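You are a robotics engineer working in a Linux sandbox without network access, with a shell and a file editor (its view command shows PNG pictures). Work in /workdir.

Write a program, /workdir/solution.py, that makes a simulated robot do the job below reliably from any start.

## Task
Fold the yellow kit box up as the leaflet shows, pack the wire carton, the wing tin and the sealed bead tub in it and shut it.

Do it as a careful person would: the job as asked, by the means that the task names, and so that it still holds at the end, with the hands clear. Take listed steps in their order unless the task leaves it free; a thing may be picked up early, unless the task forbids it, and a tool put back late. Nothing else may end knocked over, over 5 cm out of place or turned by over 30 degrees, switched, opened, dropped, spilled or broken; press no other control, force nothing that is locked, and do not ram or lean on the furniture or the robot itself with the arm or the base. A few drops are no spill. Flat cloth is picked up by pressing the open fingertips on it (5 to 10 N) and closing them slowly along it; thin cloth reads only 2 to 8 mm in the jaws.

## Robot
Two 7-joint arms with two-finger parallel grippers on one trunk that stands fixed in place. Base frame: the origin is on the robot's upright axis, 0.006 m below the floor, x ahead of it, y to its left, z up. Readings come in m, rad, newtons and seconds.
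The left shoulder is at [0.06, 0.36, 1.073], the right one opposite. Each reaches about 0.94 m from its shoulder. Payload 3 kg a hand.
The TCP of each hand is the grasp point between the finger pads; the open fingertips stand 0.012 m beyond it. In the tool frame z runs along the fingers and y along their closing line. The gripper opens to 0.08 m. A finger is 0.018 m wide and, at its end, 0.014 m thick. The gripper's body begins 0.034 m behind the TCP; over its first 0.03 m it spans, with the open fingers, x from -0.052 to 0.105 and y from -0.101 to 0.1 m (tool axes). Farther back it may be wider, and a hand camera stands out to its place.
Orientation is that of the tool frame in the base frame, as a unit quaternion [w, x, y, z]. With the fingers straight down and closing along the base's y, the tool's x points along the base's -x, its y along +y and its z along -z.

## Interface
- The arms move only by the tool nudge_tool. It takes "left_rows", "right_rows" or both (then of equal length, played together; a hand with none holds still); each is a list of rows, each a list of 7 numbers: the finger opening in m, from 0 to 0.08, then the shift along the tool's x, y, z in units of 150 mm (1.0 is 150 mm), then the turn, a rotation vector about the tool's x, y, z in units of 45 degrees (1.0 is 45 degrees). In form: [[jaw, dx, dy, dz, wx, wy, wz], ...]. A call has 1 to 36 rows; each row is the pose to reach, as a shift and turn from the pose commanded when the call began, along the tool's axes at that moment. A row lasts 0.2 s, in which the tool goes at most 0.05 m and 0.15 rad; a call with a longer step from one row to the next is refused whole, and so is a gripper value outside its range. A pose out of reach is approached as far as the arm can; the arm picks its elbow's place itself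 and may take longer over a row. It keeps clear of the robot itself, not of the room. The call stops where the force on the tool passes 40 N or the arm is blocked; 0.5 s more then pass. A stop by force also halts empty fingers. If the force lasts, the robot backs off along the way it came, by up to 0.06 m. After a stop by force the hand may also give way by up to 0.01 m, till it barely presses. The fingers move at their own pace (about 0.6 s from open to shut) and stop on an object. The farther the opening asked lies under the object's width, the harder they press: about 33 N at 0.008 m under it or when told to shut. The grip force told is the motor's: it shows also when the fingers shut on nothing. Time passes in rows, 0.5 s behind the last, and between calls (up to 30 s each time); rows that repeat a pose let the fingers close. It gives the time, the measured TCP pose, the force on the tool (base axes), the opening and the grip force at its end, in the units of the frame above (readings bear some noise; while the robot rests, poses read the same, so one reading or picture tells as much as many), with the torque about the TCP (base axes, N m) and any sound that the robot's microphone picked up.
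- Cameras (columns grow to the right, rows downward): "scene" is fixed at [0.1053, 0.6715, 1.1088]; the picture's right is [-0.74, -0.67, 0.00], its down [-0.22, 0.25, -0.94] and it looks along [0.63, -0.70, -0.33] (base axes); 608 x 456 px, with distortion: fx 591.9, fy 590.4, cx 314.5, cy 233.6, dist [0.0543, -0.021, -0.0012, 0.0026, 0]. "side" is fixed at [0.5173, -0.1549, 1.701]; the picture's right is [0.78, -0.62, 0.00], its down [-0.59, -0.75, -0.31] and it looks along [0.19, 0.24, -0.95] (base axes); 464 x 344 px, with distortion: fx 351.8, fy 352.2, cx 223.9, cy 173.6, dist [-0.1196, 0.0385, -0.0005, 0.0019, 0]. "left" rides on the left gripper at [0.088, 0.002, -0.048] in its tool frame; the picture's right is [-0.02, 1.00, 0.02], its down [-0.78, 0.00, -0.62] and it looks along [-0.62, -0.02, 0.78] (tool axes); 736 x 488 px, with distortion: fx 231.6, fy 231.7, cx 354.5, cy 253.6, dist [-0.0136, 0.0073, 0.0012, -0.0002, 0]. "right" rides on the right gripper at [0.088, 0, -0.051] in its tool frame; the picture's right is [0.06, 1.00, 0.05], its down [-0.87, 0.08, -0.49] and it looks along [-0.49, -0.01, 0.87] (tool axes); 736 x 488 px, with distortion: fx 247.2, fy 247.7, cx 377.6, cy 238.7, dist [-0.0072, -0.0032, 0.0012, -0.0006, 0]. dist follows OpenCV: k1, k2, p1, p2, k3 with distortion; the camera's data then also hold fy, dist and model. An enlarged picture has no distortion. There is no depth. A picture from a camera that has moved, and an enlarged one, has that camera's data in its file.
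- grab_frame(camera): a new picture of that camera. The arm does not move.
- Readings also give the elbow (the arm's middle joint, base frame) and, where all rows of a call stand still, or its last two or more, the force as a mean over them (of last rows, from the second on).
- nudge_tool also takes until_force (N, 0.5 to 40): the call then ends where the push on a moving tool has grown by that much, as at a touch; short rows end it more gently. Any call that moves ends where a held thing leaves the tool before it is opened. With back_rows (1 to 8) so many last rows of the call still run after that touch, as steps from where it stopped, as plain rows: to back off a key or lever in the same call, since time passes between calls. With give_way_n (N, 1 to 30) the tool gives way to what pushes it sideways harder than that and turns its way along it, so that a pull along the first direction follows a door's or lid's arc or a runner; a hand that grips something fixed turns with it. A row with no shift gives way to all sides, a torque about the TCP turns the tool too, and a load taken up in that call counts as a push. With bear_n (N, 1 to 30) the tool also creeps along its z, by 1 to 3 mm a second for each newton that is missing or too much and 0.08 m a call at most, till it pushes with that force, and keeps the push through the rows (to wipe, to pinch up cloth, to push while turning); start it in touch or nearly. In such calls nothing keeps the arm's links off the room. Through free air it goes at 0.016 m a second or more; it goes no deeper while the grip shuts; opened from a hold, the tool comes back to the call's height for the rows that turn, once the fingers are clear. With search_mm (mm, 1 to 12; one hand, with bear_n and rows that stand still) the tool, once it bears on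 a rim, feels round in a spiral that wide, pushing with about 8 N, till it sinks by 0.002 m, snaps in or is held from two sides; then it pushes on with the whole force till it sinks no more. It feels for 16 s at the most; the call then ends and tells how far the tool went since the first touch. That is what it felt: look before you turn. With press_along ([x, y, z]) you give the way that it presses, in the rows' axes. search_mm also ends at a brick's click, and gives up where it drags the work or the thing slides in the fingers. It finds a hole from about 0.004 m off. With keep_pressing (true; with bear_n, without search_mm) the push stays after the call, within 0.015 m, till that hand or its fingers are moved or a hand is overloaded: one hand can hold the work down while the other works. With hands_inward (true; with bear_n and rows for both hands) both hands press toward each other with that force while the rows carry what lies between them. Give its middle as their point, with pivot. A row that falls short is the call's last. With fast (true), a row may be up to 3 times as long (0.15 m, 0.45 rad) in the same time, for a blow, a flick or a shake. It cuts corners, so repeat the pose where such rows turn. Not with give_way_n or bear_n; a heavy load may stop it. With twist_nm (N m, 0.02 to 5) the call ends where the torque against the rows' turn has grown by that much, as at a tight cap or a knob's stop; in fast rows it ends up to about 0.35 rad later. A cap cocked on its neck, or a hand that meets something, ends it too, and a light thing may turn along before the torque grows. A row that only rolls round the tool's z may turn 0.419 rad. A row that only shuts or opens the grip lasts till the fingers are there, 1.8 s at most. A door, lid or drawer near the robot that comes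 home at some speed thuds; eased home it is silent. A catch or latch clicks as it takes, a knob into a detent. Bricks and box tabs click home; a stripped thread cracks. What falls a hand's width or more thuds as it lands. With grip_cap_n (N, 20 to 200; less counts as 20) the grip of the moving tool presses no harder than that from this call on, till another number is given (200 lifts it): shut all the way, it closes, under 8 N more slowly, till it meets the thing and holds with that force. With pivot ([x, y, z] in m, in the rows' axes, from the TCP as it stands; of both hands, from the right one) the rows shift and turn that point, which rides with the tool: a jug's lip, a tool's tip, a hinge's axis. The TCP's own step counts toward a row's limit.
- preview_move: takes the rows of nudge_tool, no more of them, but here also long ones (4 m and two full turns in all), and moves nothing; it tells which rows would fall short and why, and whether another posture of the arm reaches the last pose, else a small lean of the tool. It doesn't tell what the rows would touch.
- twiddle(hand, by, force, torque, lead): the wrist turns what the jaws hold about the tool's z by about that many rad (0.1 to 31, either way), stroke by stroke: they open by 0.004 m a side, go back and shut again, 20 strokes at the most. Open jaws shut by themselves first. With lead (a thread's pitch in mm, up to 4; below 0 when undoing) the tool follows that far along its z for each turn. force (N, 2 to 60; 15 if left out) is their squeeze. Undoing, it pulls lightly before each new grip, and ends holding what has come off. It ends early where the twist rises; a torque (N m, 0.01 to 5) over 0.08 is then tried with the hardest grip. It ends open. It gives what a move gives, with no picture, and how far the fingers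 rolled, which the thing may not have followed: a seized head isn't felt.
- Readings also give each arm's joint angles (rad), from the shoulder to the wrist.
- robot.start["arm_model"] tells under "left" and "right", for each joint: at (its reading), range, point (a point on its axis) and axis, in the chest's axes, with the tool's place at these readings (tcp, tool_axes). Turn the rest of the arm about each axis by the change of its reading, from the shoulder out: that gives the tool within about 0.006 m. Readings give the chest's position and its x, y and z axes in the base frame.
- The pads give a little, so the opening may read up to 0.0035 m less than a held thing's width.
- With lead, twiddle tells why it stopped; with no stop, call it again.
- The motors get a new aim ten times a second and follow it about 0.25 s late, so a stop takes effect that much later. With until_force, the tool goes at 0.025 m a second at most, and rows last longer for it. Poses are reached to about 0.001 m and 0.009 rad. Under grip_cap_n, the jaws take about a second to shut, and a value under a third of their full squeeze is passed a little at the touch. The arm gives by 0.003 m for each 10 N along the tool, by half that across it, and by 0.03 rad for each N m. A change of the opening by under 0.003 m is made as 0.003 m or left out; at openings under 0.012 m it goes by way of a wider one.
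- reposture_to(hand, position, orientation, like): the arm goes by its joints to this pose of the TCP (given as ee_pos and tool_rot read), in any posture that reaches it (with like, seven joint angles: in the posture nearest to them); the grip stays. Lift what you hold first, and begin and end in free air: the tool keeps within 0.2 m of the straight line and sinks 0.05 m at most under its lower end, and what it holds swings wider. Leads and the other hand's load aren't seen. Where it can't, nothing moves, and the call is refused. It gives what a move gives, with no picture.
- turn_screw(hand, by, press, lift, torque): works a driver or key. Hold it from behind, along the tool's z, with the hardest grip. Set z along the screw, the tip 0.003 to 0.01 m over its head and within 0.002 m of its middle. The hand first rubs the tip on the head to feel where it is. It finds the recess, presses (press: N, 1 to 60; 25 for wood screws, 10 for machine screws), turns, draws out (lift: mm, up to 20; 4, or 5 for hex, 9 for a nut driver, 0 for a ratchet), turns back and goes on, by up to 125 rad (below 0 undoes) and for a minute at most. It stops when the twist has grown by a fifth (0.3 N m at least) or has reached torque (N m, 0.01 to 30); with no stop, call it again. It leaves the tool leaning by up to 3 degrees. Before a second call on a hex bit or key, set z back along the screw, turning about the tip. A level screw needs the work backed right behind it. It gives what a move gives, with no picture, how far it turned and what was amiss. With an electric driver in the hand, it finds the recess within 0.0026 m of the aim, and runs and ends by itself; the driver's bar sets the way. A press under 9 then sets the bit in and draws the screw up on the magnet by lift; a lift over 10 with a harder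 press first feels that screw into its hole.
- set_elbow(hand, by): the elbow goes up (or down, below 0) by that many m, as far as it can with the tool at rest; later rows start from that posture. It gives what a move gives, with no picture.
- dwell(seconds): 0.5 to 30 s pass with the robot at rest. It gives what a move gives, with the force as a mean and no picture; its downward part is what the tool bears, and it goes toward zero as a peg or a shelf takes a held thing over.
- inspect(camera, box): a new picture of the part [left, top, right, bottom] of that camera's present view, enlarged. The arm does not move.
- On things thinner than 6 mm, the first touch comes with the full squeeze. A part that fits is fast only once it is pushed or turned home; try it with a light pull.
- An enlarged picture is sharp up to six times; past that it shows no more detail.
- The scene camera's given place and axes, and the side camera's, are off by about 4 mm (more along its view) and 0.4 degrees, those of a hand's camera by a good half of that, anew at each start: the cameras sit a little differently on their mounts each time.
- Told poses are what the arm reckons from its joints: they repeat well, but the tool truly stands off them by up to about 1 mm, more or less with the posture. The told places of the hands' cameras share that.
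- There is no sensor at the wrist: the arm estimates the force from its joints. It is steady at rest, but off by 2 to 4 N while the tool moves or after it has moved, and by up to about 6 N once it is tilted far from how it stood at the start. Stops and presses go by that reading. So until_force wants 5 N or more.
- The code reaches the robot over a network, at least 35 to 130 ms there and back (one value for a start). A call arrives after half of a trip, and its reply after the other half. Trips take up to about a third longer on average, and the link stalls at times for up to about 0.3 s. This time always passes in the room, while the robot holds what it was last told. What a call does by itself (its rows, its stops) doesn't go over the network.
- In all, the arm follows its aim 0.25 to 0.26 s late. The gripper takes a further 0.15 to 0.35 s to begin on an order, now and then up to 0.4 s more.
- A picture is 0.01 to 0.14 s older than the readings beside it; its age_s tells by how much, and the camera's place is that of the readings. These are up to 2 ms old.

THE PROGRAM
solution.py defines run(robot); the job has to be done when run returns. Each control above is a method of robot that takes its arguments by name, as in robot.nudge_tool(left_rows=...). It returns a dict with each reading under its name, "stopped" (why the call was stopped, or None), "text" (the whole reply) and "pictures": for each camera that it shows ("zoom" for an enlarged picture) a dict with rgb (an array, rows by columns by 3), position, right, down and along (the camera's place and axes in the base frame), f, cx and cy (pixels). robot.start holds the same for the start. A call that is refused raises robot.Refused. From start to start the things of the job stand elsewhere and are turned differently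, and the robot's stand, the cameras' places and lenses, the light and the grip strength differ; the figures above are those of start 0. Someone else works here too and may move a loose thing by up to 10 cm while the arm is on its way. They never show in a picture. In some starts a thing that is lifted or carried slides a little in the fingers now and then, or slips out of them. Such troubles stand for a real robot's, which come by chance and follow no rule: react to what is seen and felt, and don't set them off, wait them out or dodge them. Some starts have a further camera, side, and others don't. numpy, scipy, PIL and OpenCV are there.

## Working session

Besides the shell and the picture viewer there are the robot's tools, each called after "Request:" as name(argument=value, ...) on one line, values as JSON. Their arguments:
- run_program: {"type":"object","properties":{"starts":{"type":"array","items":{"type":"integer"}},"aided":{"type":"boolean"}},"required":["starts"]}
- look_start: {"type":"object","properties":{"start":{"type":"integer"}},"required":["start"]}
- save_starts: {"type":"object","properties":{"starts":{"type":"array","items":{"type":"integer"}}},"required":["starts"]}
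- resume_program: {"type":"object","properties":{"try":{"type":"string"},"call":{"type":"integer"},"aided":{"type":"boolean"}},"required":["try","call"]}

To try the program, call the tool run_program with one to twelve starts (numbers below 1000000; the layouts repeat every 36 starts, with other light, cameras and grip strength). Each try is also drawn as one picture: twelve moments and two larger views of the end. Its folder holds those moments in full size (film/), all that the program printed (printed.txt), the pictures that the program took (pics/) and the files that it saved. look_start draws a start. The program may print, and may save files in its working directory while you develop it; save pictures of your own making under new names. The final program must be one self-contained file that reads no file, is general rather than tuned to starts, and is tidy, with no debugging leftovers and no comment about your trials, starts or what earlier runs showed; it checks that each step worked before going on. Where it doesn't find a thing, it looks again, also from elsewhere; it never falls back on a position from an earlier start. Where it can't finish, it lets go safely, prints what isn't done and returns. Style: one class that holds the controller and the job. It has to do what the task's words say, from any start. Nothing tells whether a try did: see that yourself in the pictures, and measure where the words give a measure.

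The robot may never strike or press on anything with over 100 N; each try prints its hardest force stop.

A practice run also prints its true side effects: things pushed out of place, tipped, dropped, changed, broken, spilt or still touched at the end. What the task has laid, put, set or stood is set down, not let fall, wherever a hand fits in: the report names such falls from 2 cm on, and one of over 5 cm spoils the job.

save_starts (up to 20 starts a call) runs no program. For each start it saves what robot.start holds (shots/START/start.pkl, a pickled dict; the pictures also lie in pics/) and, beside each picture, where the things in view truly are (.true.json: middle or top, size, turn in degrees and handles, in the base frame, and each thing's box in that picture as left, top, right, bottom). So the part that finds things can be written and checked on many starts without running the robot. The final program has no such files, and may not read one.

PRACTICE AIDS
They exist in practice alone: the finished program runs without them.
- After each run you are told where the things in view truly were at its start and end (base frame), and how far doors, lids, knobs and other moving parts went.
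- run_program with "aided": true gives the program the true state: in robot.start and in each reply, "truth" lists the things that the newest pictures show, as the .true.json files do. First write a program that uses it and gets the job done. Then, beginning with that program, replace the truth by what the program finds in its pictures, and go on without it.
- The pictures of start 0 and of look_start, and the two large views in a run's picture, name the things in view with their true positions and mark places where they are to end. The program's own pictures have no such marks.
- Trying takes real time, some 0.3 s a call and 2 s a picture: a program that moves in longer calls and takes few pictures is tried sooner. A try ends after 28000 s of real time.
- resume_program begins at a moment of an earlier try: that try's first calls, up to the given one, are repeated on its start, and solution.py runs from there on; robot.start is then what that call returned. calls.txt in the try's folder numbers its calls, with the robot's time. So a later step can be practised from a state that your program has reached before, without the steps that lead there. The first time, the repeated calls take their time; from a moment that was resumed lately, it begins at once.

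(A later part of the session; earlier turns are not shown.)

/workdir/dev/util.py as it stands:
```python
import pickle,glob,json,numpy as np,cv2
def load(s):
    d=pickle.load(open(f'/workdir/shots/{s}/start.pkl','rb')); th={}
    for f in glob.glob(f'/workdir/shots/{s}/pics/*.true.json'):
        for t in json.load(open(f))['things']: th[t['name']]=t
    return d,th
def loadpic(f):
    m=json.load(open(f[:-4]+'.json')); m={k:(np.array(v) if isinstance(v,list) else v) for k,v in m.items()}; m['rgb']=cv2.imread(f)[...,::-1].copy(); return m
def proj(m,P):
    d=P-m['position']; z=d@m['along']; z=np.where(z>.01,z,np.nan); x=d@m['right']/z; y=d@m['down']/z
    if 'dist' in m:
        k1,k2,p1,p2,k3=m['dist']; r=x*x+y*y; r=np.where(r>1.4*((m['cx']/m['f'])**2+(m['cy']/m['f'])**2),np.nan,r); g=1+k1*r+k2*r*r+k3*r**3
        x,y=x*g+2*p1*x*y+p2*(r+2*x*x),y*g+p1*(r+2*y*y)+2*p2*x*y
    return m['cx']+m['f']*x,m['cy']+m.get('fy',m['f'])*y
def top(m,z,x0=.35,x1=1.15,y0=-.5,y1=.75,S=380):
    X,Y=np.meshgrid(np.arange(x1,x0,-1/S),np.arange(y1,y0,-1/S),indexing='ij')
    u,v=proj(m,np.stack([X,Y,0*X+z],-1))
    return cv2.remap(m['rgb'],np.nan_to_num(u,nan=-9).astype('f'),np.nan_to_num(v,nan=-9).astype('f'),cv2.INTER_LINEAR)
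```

```bash
cd /workdir && sed -n 420,720p dev/sol.py
```

```text
        for panel in expected:
            box = max(({**box, panel: angle} for angle in (box[panel], *range(0, 91, 15))), key=score)
        steps = {'x': 1, 'y': 1, 'yaw': .4, **{name: 3 if name in PANELS else 2 for name in free}}
        best = score(box)
        for scale in (4, 2, 1, .5):
            before = None
            while box is not before:
                before = box
                for (name, step), sign in product(steps.items(), (1, -1)):
                    trial = {**box, name: box[name] + sign * step * scale}
                    value = score(trial)
                    if value > best and max(trial['front'], trial['back']) < 91:
                        best, box = value, trial
        return best, box

    def look(self, *free):
        """Finds the box, and the angles of the named panels, from two opposite views; the lid also from the side."""
        for higher in (0, 30, 60):
            middle = self.at(0, 40)
            point = middle + (higher + (280 if self.box['back'] > 20 else 210)) * UP
            camera = np.clip(wrap(self.box['yaw'], 25, 180), -15, 65)
            views = [plan_view(self.picture_over(LEFT, point, camera + turn), middle, 400) for turn in (0, 180)]
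            guesses = (self.search(views, box, range(-60 - 2 * higher, 61 + 2 * higher, 4))[1]
                       for box in (self.box, self.last_seen))
            _, self.box = max((self.fit(views, guess, free) for guess in guesses), key=lambda entry: entry[0])
            cover = np.concatenate([card_evidence(view)[(silhouette(view, self.box) & view.seen) > 0] for view in views])
            if cover.size and cover.mean() > .5 and norm(self.at(0, 40) - middle) < 90:
                break
        else:
            raise Setback('the box is not to be seen')
        if self.box['lid'] > 60:
            views.append(plan_view(self.picture_over(LEFT, self.at(130, -20, 115), self.box['yaw']), middle + WALL * UP, 400))
            _, self.box = self.fit(views, self.box, free)
        self.last_seen = dict(self.box)
        return views

    def calibrate(self, hand, views):
        """Learns from views of the known blank how a hand's camera sits on its mount and what colour it gives the bench."""
        shifts, colours = [], []
        for view, free in product(views, ('', 'z')):
            _, box = self.fit([view], self.box, free)
            shifts.append((self.at(0, 0) - [box[axis] for axis in 'xyz']) @ view.axes)
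            around = view.seen & (abs(cv2.distanceTransform(1 - silhouette(view, box), cv2.DIST_L2, 3) - 25) < 15)
            around &= view.red < np.percentile(view.red[around], 60)
            colours.append(np.c_[view.red[around], view.yellow[around]])
        self.mount[hand] += np.mean(shifts, 0)
        self.tint[hand] += np.median(np.concatenate(colours), 0)

    def find_edge(self, views):
        """Fits the bench's front edge in views from behind it, where its face is hidden."""
        points = []
        for view in views:
            bare = cv2.morphologyEx(np.uint8(bare_bench(view)), cv2.MORPH_OPEN, np.ones((5, 5)))
            rows, columns = np.nonzero((bare[:, 9:] > bare[:, 8:-1]) & view.seen[:, :-9])
            points += list(np.c_[columns + 9, rows] + view.corner[:2])
        points = vec(*(point for point in points if point[0] < self.box['x'] - 40)).reshape(-1, 2)
        lines = product(np.arange(-20, 20, .5), np.arange(self.box['x'] - 350, self.box['x'], 2))
        near = max((abs(points @ (cos(a), sin(a)) - distance) < 3 for a, distance in lines), key=np.sum)
        if near.sum() < 80:
            raise Setback("the bench's edge is not to be seen")
        slope, x = np.polyfit(points[near, 1], points[near, 0], 1)
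        self.edge_yaw = bearing((1, -slope))
        self.edge = x * cos(self.edge_yaw)

    def spot_things(self, picture, middle, half):
        """The middle, turn and size of each of the three things that the picture shows whole, on the bench or the card."""
        level = lambda z: plan_view(picture, vec(*middle[:2], self.box['z'] + z), half)
        foot, found = level(0), {}
        ground = bare_bench(foot) | silhouette(foot, self.box)
        for thing, (size, low, high) in PATCHES.items():
            top, least = level(high), 7.5
            margin = cv2.distanceTransform(np.pad(np.uint8(top.seen[1:-1, 1:-1]), 1), cv2.DIST_L2, 3)
            mask = cv2.morphologyEx(thing_mask(level(low), thing) & thing_mask(top, thing), cv2.MORPH_OPEN, np.ones((5, 5)))
            for contour in cv2.findContours(mask, cv2.RETR_EXTERNAL, cv2.CHAIN_APPROX_NONE)[0]:
                centre, sides, turn = cv2.minAreaRect(contour)
                misfit = abs(vec(max(sides), min(sides)) - size).max()
                around = cv2.circle(0 * mask, np.int32(centre).tolist(), 42, 1, 10).view(bool)
                if (misfit < least and margin[contour[:, 0, 1], contour[:, 0, 0]].min() > 8
                        and ground[around].mean() > .5 and cv2.contourArea(contour) > .68 * np.prod(sides)):
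                    least, found[thing] = misfit, (foot.corner + (*centre, 0), turn, vec(*sides) + 10 * (thing == TUB))
        return found

    def find_things(self, wanted, middle):
        """Looks round from above until all the wanted things are seen."""
        missing = set(wanted)
        for du, dv in ((0, 0), (60, -120), (-40, 120), (0, 300), (0, 500)):
            point = middle + rz(self.edge_yaw) @ (du, dv, 250)
            hand, camera = (RIGHT, 270) if point[1] < 120 else (LEFT, 90)
            found = self.spot_things(self.picture_over(hand, point, camera), point if dv > 0 else middle, 220)
            self.things.update({thing: found[thing] for thing in missing & set(found)})
            missing -= set(found)
            if not missing:
                return
        raise Setback(f'not found: {", ".join(sorted(missing))}')

    def find_clutter(self):
        """Finds how near the other things on the bench come to the box from the right."""
        v = self.on_bench(self.at(0, 0))[1]
        middle = self.bench(130, v - 230)
        view = plan_view(self.picture_over(RIGHT, middle + 230 * UP, 270), middle, 200)
        rows, columns = np.nonzero(occupied(view))
        points = self.on_bench(view.corner + np.c_[columns, rows, 0 * rows])
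        self.clutter = max(points[(abs(points[:, 0] - 135) < 120) & (points[:, 1] < v - 125), 1], default=-np.inf)

    def survey(self):
        pictures = [{**picture, 'eye': 1000 * vec(*picture['position']), 'tint': BENCH_TINT}
                    for picture in self.robot.start['pictures'].values()]
        lowest = min(pose.p[2] for pose in self.pose.values())
        guesses = []
        for z in lowest - np.arange(150, 400, 20):
            views = [plan_view(picture, vec(650, 50, z), 520) for picture in pictures]
            guesses.append(self.search(views, {**self.box, 'x': 650, 'y': 50, 'z': z}, range(0, 360, 8)))
        self.box = max(guesses, key=lambda entry: entry[0])[1]
        self.last_seen = dict(self.box)
        self.look('z')
        touch = lambda z: self.eased(LEFT, Pose(self.at(0, 0, z + 12), aim(130), 0))
        self.move(LEFT, touch(35))
        if not self.go(LEFT, touch(-20), step=3, until_force=6):
            raise Setback('the bench was not felt')
        p, R = self.measured(LEFT)
        self.box['z'] = self.last_seen['z'] = (p + R @ TIP)[2] - CARD
        self.calibrate(LEFT, self.look())
        middle = self.at(0, BALANCE_Y)
        from_behind = self.picture_over(LEFT, middle + (0, 0, 210), 20)
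        self.calibrate(RIGHT, [plan_view(self.picture_over(RIGHT, middle + (-20, -130, 220), 280), middle, 400)])
        self.find_edge([plan_view(picture, middle, 450) for picture in (from_behind, self.picture(RIGHT))])
        self.find_things(THINGS, self.bench(160, self.on_bench(middle)[1] - 280))

    # Moving the box

    def lane(self, room=0):
        """The place along the bench for the box: near the robot's middle but clear of the things and the clutter."""
        clear = [self.on_bench(place)[1] + norm(size) / 2 + 124 for thing, (place, _, size) in self.things.items()
                 if thing not in self.packed and not self.in_box(place)]
        return max(*clear, self.clutter + room, self.on_bench(vec(550, 20, 0))[1])

    def strokes(self):
        """The drags that stay over the bench: start, stroke, and the blank's balance point and turn after it."""
        balance, yaw = self.at(0, BALANCE_Y), wrap(self.box['yaw'], 0, 180)
        for y, length, heading in product((-45, 38, 183), range(10, 81, 5), range(0, 360, 10)):
            start, stroke = self.at(0, y) + rz(yaw) @ (30, 0, 0), rz(heading) @ (length, 0, 0)
            spin = np.cross(start - balance, stroke) / (GYRATION ** 2 + norm(start - balance) ** 2)
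            after = balance + stroke - np.cross(spin, start - balance)
            if all(self.on_bench(vec(start, start + stroke, after))[:, 0] > (15, 25, 28)):
                yield start, stroke, after, yaw + np.degrees(spin[2])

    def drag_to_edge(self):
        """Drags the flat blank under the fingertips until its near side overhangs the bench."""
        places = [self.on_bench(place) for place, _, _ in self.things.values()]
        goal = self.bench(39, max(v + np.sqrt(max(0, 280 ** 2 - (u - 39) ** 2)) for u, v in places))
        least = min(bearing(goal - vec(170, 360, 0)) + 35, 32)
        miss = lambda balance, yaw: np.hypot(norm(goal - balance), 5.5 * (np.clip(yaw, least - 4, 37) - yaw))
        for _ in range(12):
            if miss(self.at(0, BALANCE_Y), wrap(self.box['yaw'], 0, 180)) < 11:
                return
            start, stroke, *_ = min(self.strokes(), key=lambda option: miss(*option[2:]))
            press = lambda part, z: self.eased(LEFT, Pose(start + part * stroke + (12 + z) * UP, aim(130), 0))
            self.move(LEFT, press(0, 14))
            self.go(LEFT, *map(press, [0] * 5 + [1.1] * 3, (8, 5, 2.5, .5, .5, .5, .5, 20)), step=15)
            self.look()
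        raise Setback('the blank does not follow the fingers')

    def hold(self, hand, side, y, camera):
        """Grips a raised side wall. Gives the function that tells the hand's pose for an angle of that wall."""
        g, angle, wide = SIGN[side], max(80, self.box[side]), 24 if self.packed else 40
        pose = lambda a, r=30, jaw=0: self.panel_pose(side, a, (r, g * y, 0), g * camera, jaw=jaw)
        self.grip(hand, pose(angle, 70, wide), pose(angle, jaw=wide))
        return pose

    def bring(self, u, yaw, room=0):
        """Slides the box by a raised side wall to its lane, with the floor's middle at u, turned by yaw to the edge."""
        goal, yaw = self.bench(u, self.lane(room)), yaw + self.edge_yaw
        for _ in range(4):
            start, turn = self.box['yaw'], wrap(yaw - self.box['yaw'])
            if norm(goal - self.at(0, 0)) < 12 and abs(turn) < 6:
                return
            side = max(HANDS, key=lambda wall: (self.box[wall] > 45, SIGN[wall] * sin(start + turn / 2 - 15)))
            camera = 90 if abs(wrap(start + turn / 2 - 25)) + abs(turn) / 2 < 135 else -90
            self.go(LEFT, self.hold(LEFT, side, -15 if self.clicks else 35, camera)(88))
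            p, R, _ = self.pose[LEFT]
            p, R = (p - self.at(0, 0)) @ rz(start), rz(-start) @ R
            first, last = self.at(0, BALANCE_Y), goal + rz(yaw) @ (0, BALANCE_Y, 0)
            pivot = first if self.box[OTHER[side]] < 45 else last
            stops = [(first + k * (pivot - first), start + k * turn, 2) for k in np.linspace(0, 1, int(abs(turn) / 5) + 2)]
            path = []
            for balance, heading, lift in stops + [(last, yaw, 2), (last, yaw, 0)]:
                x, y, _ = balance - rz(heading) @ (0, BALANCE_Y, 0)
                self.box.update(x=x, y=y, yaw=heading)
                path.append(self.box_pose(p + lift * UP, R, tool=TCP))
            self.go(LEFT, *path, step=15)
            self.box['yaw'] = bearing((self.pose[LEFT].R @ R.T)[:, 0])
            self.release(LEFT)
            self.look(*(panel for panel in (side, 'lid') if 0 < self.box[panel] != 90))
        raise Setback('the box does not come into place')

    # Folding

    def crease(self, hand, pose, start, top, end, seconds):
        """Folds a gripped panel, holds it while the crease sets and eases it back to where it will rest."""
        self.go(hand, *map(pose, sweep(start, top)))
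        self.check_grip(hand)
        self.wait(seconds)
        self.go(hand, *map(pose, sweep(top, end)))

    def raise_side(self, side):
        g, angle = SIGN[side], self.box[side]
        if self.box[OTHER[side]] < 45:
            if angle < 25:
                self.drag_to_edge()
            hand, angle, t, camera, slant, elbow = LEFT, max(angle, 15), 42 * g, -90, 0, .4
        else:
            self.bring(-15, -90)
            hand, angle, t, camera, slant, elbow = side, max(angle, 10), -50 * g, -90 * g, 8, -.4
        pose = lambda a, out=0, n=0, jaw=0: self.panel_pose(
            side, a, (35 + out, t - g * out * sin(slant), n), camera, slant, jaw)
        self.park(OTHER[hand])
        self.grip(hand, pose(angle, 34, -6, 38), pose(angle, jaw=38), elbow=elbow)
        self.crease(hand, pose, angle, 120, 75, 15)
        self.release(hand)
        self.box[side] = 70

    def fold_ears(self, side):
        g, holder = SIGN[side], OTHER[side]
        self.bring(np.clip(490 - self.bench(0, self.lane()) @ (1, -.15, 0), -15, 25), -90)
        self.park(side)
        held = self.hold(holder, holder, 0, -90)
        if side == RIGHT and self.box[side] < 76:
            self.go(holder, held(88))
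            self.steepen(side)
        self.go(holder, held(70))
        for f, heights, last in ((1, [16] * 5, (19, -22)), (-1, [12, 14, 19, 22, 24], (28 + 2 * g, 2 * g - 18))):
            push = lambda inward, out, z=16: self.eased(side, self.box_pose(
                (g * (77.5 - inward), f * (68.5 + out), z), ry(10 * g) @ rx(-7 - 11 * f) @ aim(90 - 90 * g)))
            self.move(side, push(-32, 50, heights[0]))
            self.go(side, *map(push, (12, 26, 34, 38), (48, 32, 15, 0), heights[1:]), step=12)
            self.go(side, push(32, -13, heights[-1]), push(*last, heights[-1]), step=8)
            self.wait(10)
            self.go(side, *map(push, (38, 38, 38, -22), (0, 32, 32, 32), (heights[-1] + 3 - 3 * f, 42, 62, 65)))
            self.check_grip(holder)
        self.park(side)
        self.release(holder)
        self.box.update({f'{side} back ear': 94, f'{side} front ear': 88})

    def steepen(self, side):
        """Pushes a side wall far over, so that it rests nearly upright."""
        g = SIGN[side]
        push = lambda a, r=37: self.box_pose(
            vec(g, 1, 1) * (vec(76.5, 55, 1.5) + ry(-a) @ (r, 0, -1.5)), ry(14 * g) @ aim(90 - 90 * g), tool=(-9, 0, 12))
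        self.move(side, push(50, 46))
        self.go(side, *map(push, (70, 85, 100, 112, 124, 131, 137), (39, 36, 34, 34, 35, 36, 37)), step=9)
        self.wait(15)
        self.go(side, *map(push, (120, 100, 80, 60)))
        self.box[side] = 80

    def raise_front(self):
        self.bring(-15, -90)
        self.go(LEFT, self.hold(LEFT, LEFT, 45, 90)(87))
        pose = lambda a, r=76, t=60, jaw=0: self.panel_pose('front', a, (r, t, 0), -90, -80, jaw)
        angle = max(0, self.box['front'])
        self.grip(RIGHT, pose(angle, 88, 105, 30), pose(angle, jaw=30))
        self.crease(RIGHT, pose, angle, 99, 58, 8)
        self.release(RIGHT)
        self.park(RIGHT)
        self.release(LEFT)
        self.box['front'] = 51

    def roll_front(self):
        """Rolls the inner wall over the front ears and pinches it upright, low down, where its tabs do not jam."""
        self.bring(50, -40)
        self.go(LEFT, self.hold(LEFT, LEFT, 45, 90)(87))
        finger = lambda y, z, lean=25, jaw=36, forward=0: self.box_pose(
            (42 + lean / 3, y - 14 - jaw / 2, z), rx(forward) @ ry(lean) @ aim(180), jaw)
        if self.box['top']:
            self.move(RIGHT, finger(-24, 52, 25, 76, 30))
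            self.go(RIGHT, finger(-7, 50, 25, 76, 30), step=6)
            self.jaws(RIGHT, 36)
        else:
            arc = [finger(-69 + 33 * sin(a), 56 + 33 * cos(a)) for a in range(0, 91, 10)]
            self.move(RIGHT, finger(-140, 76))
            self.go(RIGHT, finger(-110, 82), finger(-85, 87), *arc, finger(-27, 54), step=10)
        self.box.update(top=56, inner=41)
        self.go(RIGHT, finger(-27, 42), step=5)
        self.release(LEFT)
        self.park(LEFT)
        self.go(RIGHT, finger(-27, 35, 0), finger(-26, 20, 0), step=5)
        self.go(RIGHT, finger(-33, 18, 0, 28), finger(-33, 7, 0, 28), step=4)
        self.go(RIGHT, finger(-42, 7, 0, 18), step=5)
        self.go(RIGHT, *[finger(-55, 7, 0, 0)] * 12, step=5)
        self.check_grip(RIGHT, 7, 13)
        self.release(RIGHT, 40, 60)
        self.box.update(front=89, top=82, inner=98, left=90, right=90)

    def lock_front(self):
        """Pinches the double wall so that its tabs drop into their slots, then presses on its top until they click."""
        self.bring(50, -40)
        press = lambda z, jaw=0: self.box_pose((0, -68.5, z), aim(180), jaw)
        self.park(LEFT)
        self.move(RIGHT, press(62, 30))
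        self.go(RIGHT, press(10, 30), step=12)
        self.jaws(RIGHT, 0)
        self.release(RIGHT, 30, 60)
```

```bash
cd /workdir && sed -n 720,1000p dev/sol.py
```

```text
        self.release(RIGHT, 30, 60)
        self.jaws(RIGHT, 0)
        self.go(RIGHT, press(41), press(41), step=2)
        self.go(RIGHT, press(70))
        self.box['front'] = 89

    def raise_back(self):
        """Lifts the back wall by the lid's flap, then folds the flap. The flap keeps its spring: it holds the lid shut."""
        self.bring(48, 27)
        self.park(LEFT)
        wall = lambda z: self.box_pose((-77, -36, z), aim(90, 27, -90), 30)
        self.grip(RIGHT, wall(65), wall(26))
        pose = lambda back, a=0, r=28, n=0, jaw=0: self.panel_pose('flap', a, (r, -3, n), 90, 0, jaw, back=back, lid=0)
        back = self.box['back']
        self.grip(LEFT, pose(back, 4, 65, -4, 30), pose(back, 4, 28, -2, 30))
        self.crease(LEFT, pose, back + 2, 90, 25, 12)
        self.go(LEFT, *(pose(25, a) for a in sweep(0, 96)), *(pose(25 + 27 * k, 96 - 46 * k) for k in sweep(0, 1, .15)))
        self.check_grip(LEFT)
        self.release(LEFT, 50)
        self.release(RIGHT)
        self.box.update(back=43, flap=48)

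    def fold_wings(self):
        """Folds each wing nearly flat on the lid, so that it rests just past square and finds its way into the box."""
        self.find_clutter()
        self.bring_for_lid(150)

        def pose(hand, a, r=28, jaw=0, n=0):
            return self.panel_pose(f'{OTHER[hand]} wing', a, (r, -78 * SIGN[hand], n), -90 * SIGN[hand], 0, jaw,
                                   back=54, lid=0)

        def both(r, jaw, n=0, step=12):
            self.go_together({hand: [pose(hand, 0, r, jaw, n)] for hand in HANDS}, step)

        for hand in HANDS:
            self.move(hand, pose(hand, 0, 75, 76, -12), .5 * (hand == RIGHT))
        both(28, 76, -12)
        both(28, 0)
        for hand in HANDS:
            self.check_grip(hand)
        for hand in HANDS:
            self.crease(hand, lambda a: pose(hand, a), 0, 102, 58, 4)
            self.jaws(hand, 40)
            self.go(hand, *(pose(hand, a, 65, 40) for a in sweep(58, 0, 15)), pose(hand, 0, 40, 40, -1))
            self.go(hand, pose(hand, 0, 2, 40, -1), step=6)
            self.go(hand, pose(hand, 0, 2, 30, 4))
            self.go(hand, pose(hand, 0, 0, 30, 8), pose(hand, 0, -4, 30, 11), pose(hand, 0, -16, 30, 11), step=6)
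            for r, jaw, n in ((-16, 22, 8), (-20, 15, 5), (-29, 15, 6)):
                self.go(hand, pose(hand, 0, r, jaw, n), step=4)
        self.wait(15)
        both(-17, 15, 6, 4)
        both(-17, 28, 11)
        both(-17, 70, 12)
        both(50, 70, 12)
        self.box.update({'left wing': 97, 'right wing': 97})

    def bring_for_lid(self, room=0):
        self.bring(max(70, 615 - self.bench(0, self.lane(room))[0]), 66 - self.edge_yaw, room)

    # Packing

    def slot(self, width, length):
        """Where the next thing goes in the box and the camera's bearing there. Its width lies between the fingers."""
        if len(self.packed) < 2:
            return 45 - width / 2, 30 if self.packed else -27, 270
        return length / 2 - 61, -4, 180

    def height_map(self, view, thing):
        """How high all that stands round a thing may be, for each pixel of the view."""
        heights = CLUTTER_HEIGHT * occupied(view)
        heights[cv2.dilate(silhouette(view, self.box), np.ones((17, 17))) > 0] = 0
        for other in sorted(self.things, key=thing.__eq__):
            middle, angle, sides = self.things[other]
            corners = vec(*product((-.5, .5), (-.5, .5), (0, 1))) * (*sides + 12, THING_HEIGHT)
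            outline = cv2.convexHull(np.int32(project(view, middle + corners @ rz(angle).T)))
            cv2.fillConvexPoly(heights, outline, 0 if other == thing else THING_HEIGHT)
        for slab in slabs(self.box):
            corners = np.int32(slab.reshape(-1, 3) - view.corner)
            panel = cv2.fillConvexPoly(0 * heights, cv2.convexHull(corners[:, :2].copy()), int(corners[:, 2].max()))
            heights = np.maximum(heights, cv2.dilate(panel, np.ones((5, 5))))
        return heights

    def choose_grip(self, thing, picture):
        """The least leant grip that is in reach, here and in the box, and keeps the hand off all that stands near."""
        place, turn, size = self.things[thing]
        view = plan_view(picture, place, 150)
        heights = self.height_map(view, thing)
        options = []
        for hand, k, lean, toward in product(HANDS, range(12), range(0, 30, 4), range(0, 360, 30)):
            camera = turn + 30 * k
            if (k % 3 and thing != TUB or abs(lean * sin(toward)) > 8.5 or toward and not lean
                    or abs(wrap(camera - 180 - 60 * SIGN[hand])) > 140):
                continue
            length, width = np.roll(size, k // 3)
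            R = aim(camera, lean, camera + toward)
            pose = Pose(place + (10 + lean / 8) * UP - R @ (0, 0, 7), R, min(80, width + 16))
            x, y, heading = self.slot(width, length)
            far = max(self.overreach(hand, pose), self.overreach(hand, self.box_pose((x, y, 8), aim(heading))))
            fingers = [(side, end * (pose.jaw / 2 + thick), z) for side in (-9, 9) for end in (-1, 1)
                       for thick, z in ((0, 7), (7, 7), (14, 7), (20, -8), (26, -23))]
            hull = pose.p + np.r_[HAND_HULL, fingers] @ R.T - view.corner
            depth = heights[np.int32(hull[:, 1]), np.int32(hull[:, 0])] + 1 - hull[:, 2]
            cost = lean + 2 * abs(lean * sin(toward)) + 10 * max(0, far) + 10 * np.maximum(depth, 0).sum()
            cost += abs(wrap(camera - heading - self.box['yaw'])) / 60 + 3 * (hand == LEFT)
            options.append((cost, hand, pose, (x, y, heading)))
        return min(options, key=lambda option: option[0])[1:]

    def hover(self, thing):
        """Brings a hand just over a thing and sees that it is still there. Gives the hand, the grip and the slot."""
        before = np.inf
        for _ in range(5):
            self.find_things([thing], self.things[thing][0])
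            place = self.things[thing][0]
            hand, pose, slot = self.choose_grip(thing, self.picture_over(RIGHT, place + 200 * UP, 270))
            self.park(OTHER[hand])
            self.move(hand, pose._replace(p=pose.p + 58 * UP))
            if norm(self.spot_things(self.picture(hand), place, 100).get(thing, [before])[0] - place) < 9:
                return hand, pose, slot
            before = place
        raise Setback(f'the {thing} does not stay in place')

    def carry(self, hand, thing, *path):
        """Moves a held thing and feels that it is still there. If it is gone, it is to be looked for under the hand."""
        for pose in path:
            while self.go(hand, pose, step=20):
                self.things[thing] = (vec(*self.pose[hand].p[:2], self.box['z']), *self.things[thing][1:])
                self.go(hand, *[self.pose[hand]] * 6)
                self.check_grip(hand, 28, 62)

    def pack(self, thing):
        self.bring_for_lid()
        hand, pose, (x, y, heading) = self.hover(thing)
        if self.go(hand, pose, until_force=10) and self.pose[hand].p[2] > pose.p[2] + 5:
            raise Setback(f'the fingers met something at the {thing}')
        self.jaws(hand, 0, squeeze=20)
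        self.check_grip(hand, 28, 62)
        width, droop = self.opening(hand), 28 * norm(pose.R[:2, 2])
        over = lambda z: self.box_pose((x, y, z), aim(heading))
        lifted, above = self.shifted(hand, 58 + droop), over(64 + droop)
        first, last = (wrap(bearing(p.R[:, 0]), 180 + 60 * SIGN[hand]) for p in (pose, above))
        path = [Pose(lifted.p, aim(a), 0) for a in sweep(first, last, 60)]
        path += [Pose(p, above.R, 0) for p in np.linspace(lifted.p, above.p, 4)[1:-1]]
        try:
            self.carry(hand, thing, lifted, *(self.eased(hand, p) for p in path), above, over(28 + droop))
        except Setback:
            if self.opening(hand) > 28:
                self.go(hand, self.shifted(hand, lifted.p[2] - self.pose[hand].p[2]), lifted, pose, step=15)
            raise
        self.go(hand, over(7), step=3, until_force=9)
        self.things[thing] = (self.at(x, y), *self.things[thing][1:])
        self.check_grip(hand, 28, 62)
        self.jaws(hand, width + 7)
        self.go(hand, self.shifted(hand, 60), step=12)
        self.packed.append(thing)

    # Shutting

    def lid_point(self, panel, r, n, **bends):
        """Box y and z of a point of the lid or the flap, with the back wall upright unless told otherwise."""
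        p, R = frame(panel, {**self.box, 'x': 0, 'y': 0, 'z': 0, 'yaw': 0, 'back': 90, **bends})
        return (p + R @ (r, 0, n))[1:]

    def shut(self):
        if self.box['back'] + self.box['lid'] < 160:
            self.swing_lid()
            self.tuck_flap()
        self.press_lid()

    def swing_lid(self):
        """The left hand swings the lid over until its wings are in. The right one holds the box down as long as it can."""
        self.bring_for_lid(238)
        self.park(LEFT)
        thumb = lambda z: self.box_pose((-68, -35, z), ry(-70) @ aim(0), tool=(-9, 0, 12))
        self.move(RIGHT, thumb(58))
        self.go(RIGHT, thumb(35), step=2.5)

        def rod(back, lid, x=45, r=95):
            gap = 1.5 + 9 * abs(cos(back + lid)) + 18 * abs(sin(back + lid))
            return self.box_pose((x, *self.lid_point('lid', r, -gap, back=back, lid=lid)), ry(80) @ aim(180))

        self.move(LEFT, rod(35, 0, 110))
        self.go(LEFT, *(rod(a, 0) for a in sweep(35, 90, 5)), *(rod(90, a) for a in sweep(0, 50, 4)), step=15)
        self.go(RIGHT, self.shifted(RIGHT, 12), self.shifted(RIGHT, 12, 50))
        self.go(LEFT, rod(90, 55, r=92), rod(90, 60, r=90), rod(90, 64, r=88), step=4)
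        self.box.update(back=50, lid=37)

    def tuck_flap(self):
        """One finger bends the flap in while the other bears on the lid. The left hand backs the box meanwhile."""
        def straddle(lid, flap, dy=0, dz=0):
            lean = np.degrees(np.arcsin((21 * sin(flap) - 1.5 * cos(flap) + 1.5) / 38)) + lid - 90
            y, z = self.lid_point('flap', 21, -1.5, lid=lid, flap=flap)
            return self.box_pose((-25, y + dy, z + dz), rx(lean) @ ry(-22) @ aim(180), 38, (8, -19, 12))

        self.move(RIGHT, straddle(66, 50, 0, 25))
        self.go(RIGHT, straddle(66, 50), step=5)
        self.go(LEFT, self.shifted(LEFT, 12), self.shifted(LEFT, 12, 70))
        backing = lambda y, x=-15: self.box_pose((x, y, 36), rx(-18) @ ry(30) @ aim(90), tool=(-9, 0, 12))
        self.park(LEFT)
        self.move(LEFT, backing(125, 60))
        self.go(LEFT, backing(95))
        self.go(LEFT, backing(73), step=5)
        self.go(RIGHT, *(straddle(66, a) for a in range(50, 106, 5)), *(straddle(a, 105) for a in range(66, 78)),
                straddle(77, 105), straddle(77, 105, -7, 1), step=4)
        self.go(LEFT, backing(95), backing(125, 60))
        self.park(LEFT)
        self.box.update(back=86, lid=81, flap=90)

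    def press_lid(self):
        press = lambda z: self.box_pose((-25, -31, z), rx(-10) @ ry(-22) @ aim(180), 38, (8, 19, 12))
        if norm(self.pose[RIGHT].p - press(75).p) > 60:
            self.park(LEFT)
            self.move(RIGHT, press(95))
        self.go(RIGHT, press(72), step=4)
        self.go(RIGHT, press(WALL + 1), step=2)
        self.wait(15)
        self.go(RIGHT, press(80), step=8)
        self.box.update(back=87, lid=94, flap=86)

    # The job

    def steps(self):
        """Each step's name, action, the panels to measure after it, and the test that it is done."""
        box = lambda *panels: min(self.box[panel] for panel in panels)
        for side in sorted(HANDS, key=lambda wall: self.at(SIGN[wall], 0)[0]):
            yield f'raise the {side} side', lambda: self.raise_side(side), HANDS, lambda: box(side) > 55
        for side in HANDS:
            ears = f'{side} front ear', f'{side} back ear'
            yield f'fold the {side} ears in', lambda: self.fold_ears(side), HANDS + ears, lambda: box(*ears) > 60
        yield 'raise the front wall', self.raise_front, HANDS + ('front',), lambda: box('front') > 35
        yield 'roll the inner wall over', self.roll_front, ('front',), lambda: box('front', 'top') > 76
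        yield 'click the tabs home', self.lock_front, (), lambda: self.clicks > 1
        yield 'raise the back wall', self.raise_back, ('back', 'flap'), lambda: box('back', 'flap') > 25
        for thing in sorted(THINGS, key=lambda name: self.things[name][0][0]):
            yield f'pack the {thing}', lambda: self.pack(thing), ('back',), lambda: thing in self.packed
        wings = 'left wing', 'right wing'
        yield 'fold the wings in', self.fold_wings, ('back', 'flap') + wings, lambda: box(*wings) > 80
        yield 'shut the lid', self.shut, ('back', 'lid', 'flap'), lambda: box('back') + box('lid') > 176

    def work(self):
        name = 'find the box and the things'
        try:
            self.survey()
            for name, act, panels, done in self.steps():
                self.attempt(name, act, panels, done)
        except Setback as setback:
            self.let_go()
            print(f'Not done: {name}, and all after it ({setback}).')

    def attempt(self, name, act, panels, done):
        reason = 'it did not hold'
        for _ in range(3):
            if done():
                return
            try:
                act()
            except Setback as setback:
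                reason = setback
                self.let_go()
            self.look(*panels)
        if not done():
            raise Setback(reason)


def run(robot):
    BoxPacker(robot).work()
```

```bash
cd /workdir && cat dev/t12.py; echo ------; cat dev/B; echo -----; cat dev/probe.py; echo -----; cat dev/ed.py; echo ----; cat dev/S
```

```text
from rec import *
import kin,json
from util import load
class Rob: start=load(16)[0]
r=Rep('/workdir/runs/069_start15/spot_404.pkl'); r.robot=Rob
r.things.update(r.spot_things(r.pics[-1],*r.d['args']))
v=plan_view(r.pics[-1],r.things[TIN][0],150); H=r.height_map(v,TIN)
show([rgb(v),np.dstack([np.uint8(H*3)]*3)],2,1.6)
for k,o in r.items.items(): print(k,o['centre'],o['size'])
------
#!/usr/bin/env python3
"""B [truth] [stop=NAME] [state=RUN:N]"""
import sys,glob,base64
o=dict(a.split('=') if '=' in a else (a,1) for a in sys.argv[1:])
src=open('/workdir/dev/sol.py').read()+open('/workdir/dev/probe.py').read()
st='None'
if 'state' in o:
    r,n=o['state'].split(':'); n=int(n); m=max(k for f in glob.glob(f'/workdir/runs/{r}/state_*.pkl') if (k:=int(f.split('_')[-1][:-4]))<=n)
    import pickle; d=pickle.load(open(f'/workdir/runs/{r}/state_{m}.pkl','rb'))
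    if m<n: d={**d,**pickle.load(open(f'/workdir/runs/{r}/look_{n:03d}.pkl','rb'))['after'],'n':n}
    if 'box' in o: d['box'].update(eval('{%s}'%o['box']))
    st='pickle.loads(base64.b64decode(%r))'%base64.b64encode(pickle.dumps(d))
open('/workdir/solution.py','w').write(src+f"USE_TRUTH = {'truth' in o}\nSTOP = {o.get('stop')!r}\nSTATE = {st}\n"+(open('/workdir/dev/extra.py').read() if 'extra' in o else ''))
-----


import sys, pickle, base64, traceback, time
NAMES = {'left side': 'left', 'right side': 'right', 'front wall': 'front', 'wall top': 'top', 'inner wall': 'inner',
         'back wall': 'back', 'lid flap': 'flap', 'left lid wing': 'left wing', 'right lid wing': 'right wing'}
SHORT = lambda n: ''.join(w[0] for w in n.split()) if ' ' in n else n[:2]
KEEP = 'pose', 'mount', 'box', 'edge', 'edge_yaw', 'things', 'packed', 'clicks', 'clutter', 'tint', 'last_seen'
def log(*a, f='log.txt'):
    with open(f, 'a') as o: print(*a, file=o)
class Done(Exception): pass
class Probe(BoxPacker):
    def __init__(s, robot):
        s.n = 0; s.true = {}; s.items = {}; s.shots = []; s.told = {}
        if STATE: robot.start.setdefault('arm_model', STATE['model'])
        super().__init__(robot); s.take(robot.start)
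    def take(s, r):
        for t in r.get('truth') or []:
            n = t['name']
            if n == 'yellow kit box': s.true.update(x=1e3*t['centre'][0], y=1e3*t['centre'][1], z=1e3*t['foot_top_z'][0], yaw=t['yaw'], tilt=t['tilt'])
            elif 'now' in t: s.true[NAMES.get(n[15:], n[15:])] = t['now']
            else: s.items[n] = t
    def changes(s):
        out = [f'{SHORT(k)}={v:.0f}' for k, v in s.true.items() if abs(v - s.told.get(k, 0)) > 2.5]
        s.told.update({k: v for k, v in s.true.items() if abs(v - s.told.get(k, 0)) > 2.5}); return ' '.join(out)
    def call(s, c, **k):
        f = sys._getframe(1); chain = []
        while f.f_code.co_name not in ('attempt', 'work', 'run'): chain.append(f'{f.f_code.co_name}:{f.f_lineno}'); f = f.f_back
        chain = [x for x in chain if not x.startswith(('<', 'go_together', 'logged'))][::-1]
        s.n += 1
        try: r = super().call(c, **k)
        except Setback as e: log(s.n, *chain[:2], e); raise
        s.take(r); hs = [h for h in HANDS if h + '_rows' in k or k.get('hand') == h]
        extra = [l[:130] for l in r['text'].split('\n') if 'heard' in l or 'reach' in l]
        line = f"{s.n} {chain[0]} {chain[1].split(':')[0] if chain[1:] else ''} " + ' '.join(
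            f"{h[0]} F{norm(r[h + '_contact_force']):.0f} o{1e3*r[h + '_opening']:.1f}" + f" g{r[h + '_finger_force']:.0f}" * (r[h + '_finger_force'] > 3 and r[h + '_opening'] > .001) + (f" e{norm(s.measured(h)[0] - s.pose[h].p):.0f}" if c == 'nudge_tool' else '') for h in hs)
        line += ' ' + (r['stopped'] or '')[:110] + ' '.join(extra)
        log(line, s.changes(), f='full.txt')
        log(s.n, *[(h, np.round(r[h + '_joint angles'], 2).tolist(), np.round(s.measured(h)[0]).tolist(), r[h + '_contact_force']) for h in hs], f='q.txt')
        if r['stopped'] or extra or any(norm(r[h + '_contact_force']) > 25 for h in hs): log(' !', line)
        return r
    def picture(s, hand):
        p = super().picture(hand); s.shots.append({k: v for k, v in p.items() if k != 'rgb'} | {'png': cv2.imencode('.png', p['rgb'])[1]}); return p
    def state(s): return {k: [tuple(s.pose[h]) for h in HANDS] if k == 'pose' else v for k, v in vars(s).items() if k in KEEP} | {'model': s.robot.start['arm_model']}
    def record(s, kind, before, args):
        pickle.dump(dict(before=before, args=args, shots=s.shots, true=dict(s.true), items=dict(s.items), after=s.state()), open(f'{kind}_{s.n:03d}.pkl', 'wb'))
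    def look(s, *free, **k):
        s.shots = []; before = pickle.loads(pickle.dumps(s.state())); t = time.process_time()
        try: return super().look(*free, **k)
        finally:
            s.record('look', before, (free, k)); T = s.true
            if T:
                log(f" {s.n} look {s.box['x']:.0f},{s.box['y']:.0f},{s.box['yaw']:.0f} err", *[f"{wrap(s.box[a] - T[a]):.1f}" for a in ('x', 'y', 'yaw', 'z')[:4 if 'z' in free or k else 3]],
                    *[f"{SHORT(p)}={s.box[p]:.0f}/{T[p]:.0f}" for p in PANELS if p in T and (p in free or abs(s.box[p] - T[p]) > 12)])
                if USE_TRUTH: s.box.update({a: T[a] for a in ('x', 'y', 'yaw', *free) if a in T and a != 'z'})
            else: log(f" {s.n} look {s.box['x']:.0f},{s.box['y']:.0f},{s.box['yaw']:.0f}", *[f"{SHORT(p)}={s.box[p]:.0f}" for p in free])
    def spot_things(s, picture, *a):
        found = super().spot_things(picture, *a); s.shots = s.shots[-1:]; s.record('spot', s.state(), a); out = []
        for t, (p, turn, size) in found.items():
            o = s.items.get(t) or s.items.get('sealed ' + t)
            out.append(f"{t[5:]} {np.round(p[:2] - 1e3*vec(*o['centre'][:2]), 1)} {wrap(turn - o['yaw'], 0, 90):.0f} {np.round(np.sort(size) - 1e3*np.sort(o['size'][:2]))}" if o else f'{t[5:]} {p[:2].round()}')
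        log(f' {s.n} spot', *out); return found
    def survey(s):
        if STATE:
            vars(s).update({k: STATE[k] for k in KEEP if k in STATE}); s.pose = {h: Pose(*p) for h, p in zip(HANDS, STATE['pose'])}; s.n = STATE['n']; s.packed = list(s.packed); s.last_seen = dict(s.box)
        else:
            super().survey(); log(f' edge {s.edge:.0f} {s.edge_yaw:.1f} mount {s.mount[LEFT].round(1)} lane {s.bench(0, s.lane())[:2].round()}')
    def attempt(s, name, act, *a):
        if STATE and STATE.get('name') not in (None, name): return
        if STATE: STATE['name'] = None
        pickle.dump(s.state() | {'n': s.n, 'name': name}, open(f'state_{s.n}.pkl', 'wb'))
        if STOP and STOP in name: raise Done
        log(f"== {s.n} t={s.reading['time']:.0f} {name}")
        def logged():
            try: act()
            except Setback as e: log(' SETBACK', s.n, [f'{f.name}:{f.lineno}' for f in traceback.extract_tb(e.__traceback__)[1:] if f.name != '<lambda>'][:2], str(e)[:100]); raise
        super().attempt(name, logged, *a)
def run(robot):
    p = Probe(robot)
    try: p.work()
    except Done: pass
    except Exception: log(traceback.format_exc()[-900:])
    log('END', p.n, f"t={p.reading['time']:.0f}")
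    for c in ('scene', 'side'):
        if c in robot.start['pictures'] or STATE: p.take(robot.grab_frame(camera=c))
    p.told = {}; log(' ', p.changes())
-----
import re
P='/workdir/dev/sol.py'
def sub(*pairs):
    s=open(P).read()
    for a,b in zip(pairs[::2],pairs[1::2]):
        assert s.count(a)==1,(s.count(a),a); s=s.replace(a,b)
    open(P,'w').write(s)
def put(name,text):
    """replace a whole def"""
    s=open(P).read(); m=re.search(r'^( *)def %s\('%name,s,re.M); ind=len(m[1])
    e=re.compile(r'\n\n+(?= {0,%d}\S)|\Z'%ind).search(s,m.end())
    open(P,'w').write(s[:m.start()]+text.strip('\n')+s[e.start():] if text else s[:m.start()]+s[e.end():])
----
#!/bin/bash
# short summary: only anomalies
/workdir/dev/L "$@" | python3 -c "
import sys,re
step=''
for l in sys.stdin:
    l=l.rstrip()
    if l.startswith('=='): step=l; continue
    if ' look ' in l and ' err ' in l:
        e=[abs(float(x)) for x in l.split(' err ')[1].split()[:3]]
        if max(e[:2])<3.1 and e[2]<1.3 and all(abs(int(a)-int(b))<11 for a,b in re.findall(r'=(-?\d+)/(-?\d+)',l)): continue
    if ' spot ' in l and all(abs(float(x))<4.5 for m in re.findall(r'[a-z] \[([^\]]*)\]',l) for x in m.split()): continue
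    if 'survey l' in l and 'touch' in l or l.startswith(' edge'): continue
    if step: print(step); step=''
    print(l)
"
```

```bash
cd /workdir && cat dev/rec.py; echo ----; cat dev/mock.py; echo ----; cd dev && python3 t12.py; python3 -c "
import pickle
w=pickle.load(open('world.pkl','rb'))
print(type(w), list(w)[:30])
print(w[15])
" | cut -c1-3000
```

```text
import sys,pickle,glob; sys.path.insert(0,'/workdir/dev')
import sol
from sol import *
np.set_printoptions(precision=1,suppress=True,linewidth=200)
class Rep(BoxPacker):
    def __init__(s,f,which='before'):
        s.d=d=pickle.load(open(f,'rb')); vars(s).update(d[which]); s.pose={h:Pose(*p) for h,p in zip(HANDS,d[which]['pose'])}
        s.tint=getattr(s,'tint',{h:vec(*BENCH_TINT) for h in HANDS}); s.pics=[{'tint':BENCH_TINT,**p,'rgb':cv2.imdecode(p['png'],1)} for p in d['shots']]; s.i=0; s.last_seen=getattr(s,'last_seen',dict(s.box)); s.true=d['true']; s.items=d['items']
    def picture_over(s,hand,point,camera,*a):
        s.i+=1; s.pose[hand]=Pose(point,aim(camera),80); return s.pics[(s.i-1)%len(s.pics)]
    def truth(s): return {**s.box,**{k:v for k,v in s.true.items() if k not in('z','tilt')}}
def rgb(view):
    g=view.light; return np.uint8(np.clip(np.dstack([np.exp(g-view.yellow),np.exp(g),np.exp(g+view.red)])-6,0,255)*view.seen[...,None]).copy()
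def outline(im,mask,c):
    cv2.drawContours(im,cv2.findContours(np.uint8(mask),cv2.RETR_LIST,cv2.CHAIN_APPROX_NONE)[0],-1,c,1); return im
def files(run,kind): return sorted(glob.glob(f'/workdir/runs/{run}/{kind}_*.pkl'))
def show(ims,cols=4,scale=1):
    h,w=max(i.shape[0] for i in ims),max(i.shape[1] for i in ims); ims=[np.pad(i,((0,h-i.shape[0]),(0,w-i.shape[1]),(0,0))) for i in ims]; cols=min(cols,len(ims)); ims+=[0*ims[0]]*(-len(ims)%cols)
    cv2.imwrite('/workdir/pics/m.png',cv2.resize(np.vstack([np.hstack(ims[i:i+cols]) for i in range(0,len(ims),cols)]),None,fx=scale,fy=scale,interpolation=cv2.INTER_AREA))
----
import re,os,sys,pickle,glob,json; sys.path.insert(0,'/workdir/dev')
import kin
from sol import *
from util import load
L=pickle.load(open('/workdir/dev/lay.pkl','rb'))
class Rob:
    Refused=KeyError
    def __init__(s): s.start=load(16)[0]
class M(BoxPacker):
    def setup(s,n):
        l=L[n]; b=l['th']['yellow kit box']; s.edge=l['U']-5; s.edge_yaw=l['a']; s.box.update(x=b['centre'][0]*1e3,y=b['centre'][1]*1e3,z=l['z'],yaw=b['yaw'])
        for t,k in zip(THINGS,('wire carton','wing tin','sealed bead tub')):
            o=l['th'][k]; s.things[t]=(vec(*(1e3*vec(*o['centre'][:2])),l['z']),o['yaw'],1e3*vec(*o['size'][:2]))
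        s.q={h:vec(*s.reading[h+'_joint angles']) for h in HANDS}; s.bad={}; s.cur=''; s.t=0; s.obs={str(t['centre']):t for f in glob.glob(f'/workdir/shots/{n}/pics/*.true.json') for t in json.load(open(f))['things'] if 'kit box' not in t['name']}.values()
    def survey(s): pass
    def flag(s,k,v):
        f=sys._getframe(1)
        while f.f_code.co_name in('go','go_together','call','chk','move','grip','jaws','release','crease','<lambda>'): f=f.f_back
        k=f'{f.f_code.co_name}:{k}'; s.bad[k]=max(s.bad.get(k,-1e9),round(float(v)))
    def chk(s,h,pose):
        a=kin.ARM[h]; q,e=a.ik(s.q[h],pose.p,pose.R)
        if abs(q-s.q[h])[4]>.5: s.flag(h[0]+'spin',10*abs(q-s.q[h])[4])
        if abs(q[5])<.08: s.flag(h[0]+'sing',-100*abs(q[5]))
        s.q[h]=q
        if e>4e-3: s.flag(h[0]+'FAIL',e*300)
        o=s.overreach(h,pose)
        if o>6: s.flag(h[0]+'far',o)
        m=np.minimum(q-a.lo,a.hi-q)
        if m.min()<.1: s.flag(h[0]+'lim%d'%(m.argmin()+1),10-m.min()*100)
        if abs(q[2])>1.2: s.flag(h[0]+'q3',abs(q[2])*10)
        X=pose.p+kin.SKIN@pose.R.T
        if X[:,2].min()<s.box['z']+75:
            for o in s.obs:
                if o['name'].replace('sealed ','') in (*s.packed,s.cur): continue
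                g=norm(np.maximum(abs((X-1e3*vec(*o['centre']))@rz(o['yaw']))-500*vec(*o['size']),0),axis=1).min()
                if g<10: s.flag(h[0]+o['name'][-4:],-g)
        w=a.fk(q)[2][5]
        if w[0]<215 and abs(w[1])<250: s.flag(h[0]+'near',290-w[0])
    def call(s,c,**k):
        if c=='reposture_to':
            h=k['hand']; s.q[h]=vec(*k['like']); w,x,y,z=k['orientation']; s.old[h]=Pose(1e3*vec(*k['position']),Rotation.from_quat([x,y,z,w]).as_matrix(),0); s.chk(h,s.old[h]); s.t+=3
        if c=='dwell': s.t+=k['seconds']
        if c=='nudge_tool':
            base=dict(s.old); hs=[h for h in HANDS if h+'_rows' in k]; s.t+=.8+.2*len(k[hs[0]+'_rows'])
            for i in range(len(k[hs[0]+'_rows'])):
                for h in hs:
                    r=vec(*k[h+'_rows'][i]); p,R,_=base[h]; s.old[h]=Pose(p+R@r[1:4]*150,R@Rotation.from_rotvec(r[4:]*np.pi/4).as_matrix(),0); s.chk(h,s.old[h])
                if norm(s.old[LEFT].p-s.old[RIGHT].p)<330:
                    g=kin.clear(s.old[LEFT][:2],s.old[RIGHT][:2])
                    if g<int(os.environ.get('GAP',8)): s.flag('gap',-g)
        return dict(stopped=None,text='')
    def go_together(s,p,step=30,**k):
        return super().go_together(p,step,**k)
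    def in_bench(s,pose):
        d=super().in_bench(pose)
        if d>0: s.flag('BENCH',d)
        return 0
    def check_grip(s,*a): pass
    def opening(s,h): return 45
    def spot_things(s,*a): return s.things
    def picture(s,h): return dict(tint=(0,0),rgb=np.full((100,100,3),100),eye=vec(650,0,3000),right=[1,0,0],down=[0,-1,0],along=[0,0,-1],f=50,cx=50,cy=50)
    def look(s,*f,**k):
        middle=s.at(0,40); camera=np.clip(wrap(s.box['yaw'],25,180),*CAM)
        for turn in(0,180): s.picture_over(LEFT,middle+(280 if s.box['back']>20 else 210)*UP,camera+turn)
    def drag_to_edge(s):
        places=[s.on_bench(p) for p,_,_ in s.things.values()]
        goal=s.bench(39,max(v+np.sqrt(max(0,280**2-(u-39)**2)) for u,v in places)); y=wrap(s.box['yaw'],0,180)
        s.box['yaw']+=np.clip(y,min(bearing(goal-vec(170,360,0))+35,32),35)-y; s.box['x'],s.box['y'],_=goal-rz(s.box['yaw'])@(0,51,0)
    def find_clutter(s): s.clutter=20+max(s.on_bench(1e3*vec(*o['centre']))[1] for o in s.obs if 'round' in o['name'])
    def find_things(s,*a): pass
    def choose_grip(s,t,p):
        r=super().choose_grip(t,p); s.picks+=' %s%.0f'%(r[0][0],np.degrees(np.arccos(min(1,-r[1].R[2,2])))); return r
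    def lock_front(s): super().lock_front(); s.clicks=2
    def attempt(s,name,act,p,d): s.cur=name[9:]; act(); s.look()
import sol; sol.bare_bench=lambda v:v.seen
CAM=(-15,65)
def one(n):
    m=M(Rob()); m.setup(n); m.old=dict(m.pose); m.picks=''; m.work()
    return f"[{n}] "+' '.join(f'{k}={v}' for k,v in m.bad.items() if re.search(os.environ.get('G',''),k))
if __name__=='__main__':
    from multiprocessing import Pool
    for r in Pool(2).map(one,[int(a) for a in sys.argv[1:]] or range(20)): print(r.replace('raise_','').replace('fold_',''),end=' ')
----
wire carton [0.595, 0.154, 0.746] [0.047, 0.047, 0.019]
<class 'dict'> [0, 1, 16, 2, 3, 6, 8, 10, 11, 5, 7, 9, 13, 4, 12, 14, 15, 17, 18, 19]
{'wire carton': {'name': 'wire carton', 'centre': [0.742, -0.027, 0.743], 'size': [0.047, 0.047, 0.019], 'yaw': -109.0, 'tilt': 0, 'foot_top_z': [0.734, 0.753]}, 'yellow kit box inside': {'name': 'yellow kit box inside', 'top': [0.709, 0.191, 0.737], 'size': [0.126, 0.106], 'yaw': 10.0}, 'wing tin': {'name': 'wing tin', 'centre': [0.835, -0.024, 0.743], 'size': [0.056, 0.039, 0.018], 'yaw': 77.0, 'tilt': 0, 'foot_top_z': [0.734, 0.751]}, 'sealed bead tub': {'name': 'sealed bead tub', 'centre': [0.622, -0.038, 0.744], 'size': [0.044, 0.044, 0.021], 'yaw': -22.0, 'tilt': 0, 'foot_top_z': [0.734, 0.755]}, 'round punch': {'name': 'round punch', 'centre': [0.723, -0.113, 0.765], 'size': [0.02, 0.02, 0.053], 'yaw': -86.0, 'tilt': 0, 'foot_top_z': [0.739, 0.792]}, 'punch stand': {'name': 'punch stand', 'centre': [0.747, -0.111, 0.742], 'size': [0.046, 0.291, 0.017], 'yaw': -86.0, 'tilt': 0, 'foot_top_z': [0.734, 0.751]}, 'guide plate': {'name': 'guide plate', 'centre': [0.652, -0.339, 0.741], 'size': [0.229, 0.049, 0.015], 'yaw': -89.0, 'tilt': 0, 'foot_top_z': [0.734, 0.748]}, 'cutter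 die': {'name': 'cutter die', 'centre': [0.751, -0.286, 0.758], 'size': [0.228, 0.059, 0.049], 'yaw': -80.0, 'tilt': 0, 'foot_top_z': [0.734, 0.783]}, 'can strip': {'name': 'can strip', 'centre': [0.845, -0.292, 0.746], 'size': [0.199, 0.041, 0.001], 'yaw': -83.0, 'tilt': 0, 'foot_top_z': [0.746, 0.747]}, 'strip rest': {'name': 'strip rest', 'centre': [0.845, -0.292, 0.74], 'size': [0.128, 0.051, 0.012], 'yaw': -83.0, 'tilt': 0, 'foot_top_z': [0.734, 0.746]}}Traceback (most recent call last):
  File "/workdir/dev/t12.py", line 9, in <module>
    for k,o in r.items.items(): print(k,o['centre'],o['size'])
                                        ~^^^^^^^^^^
KeyError: 'centre'
```

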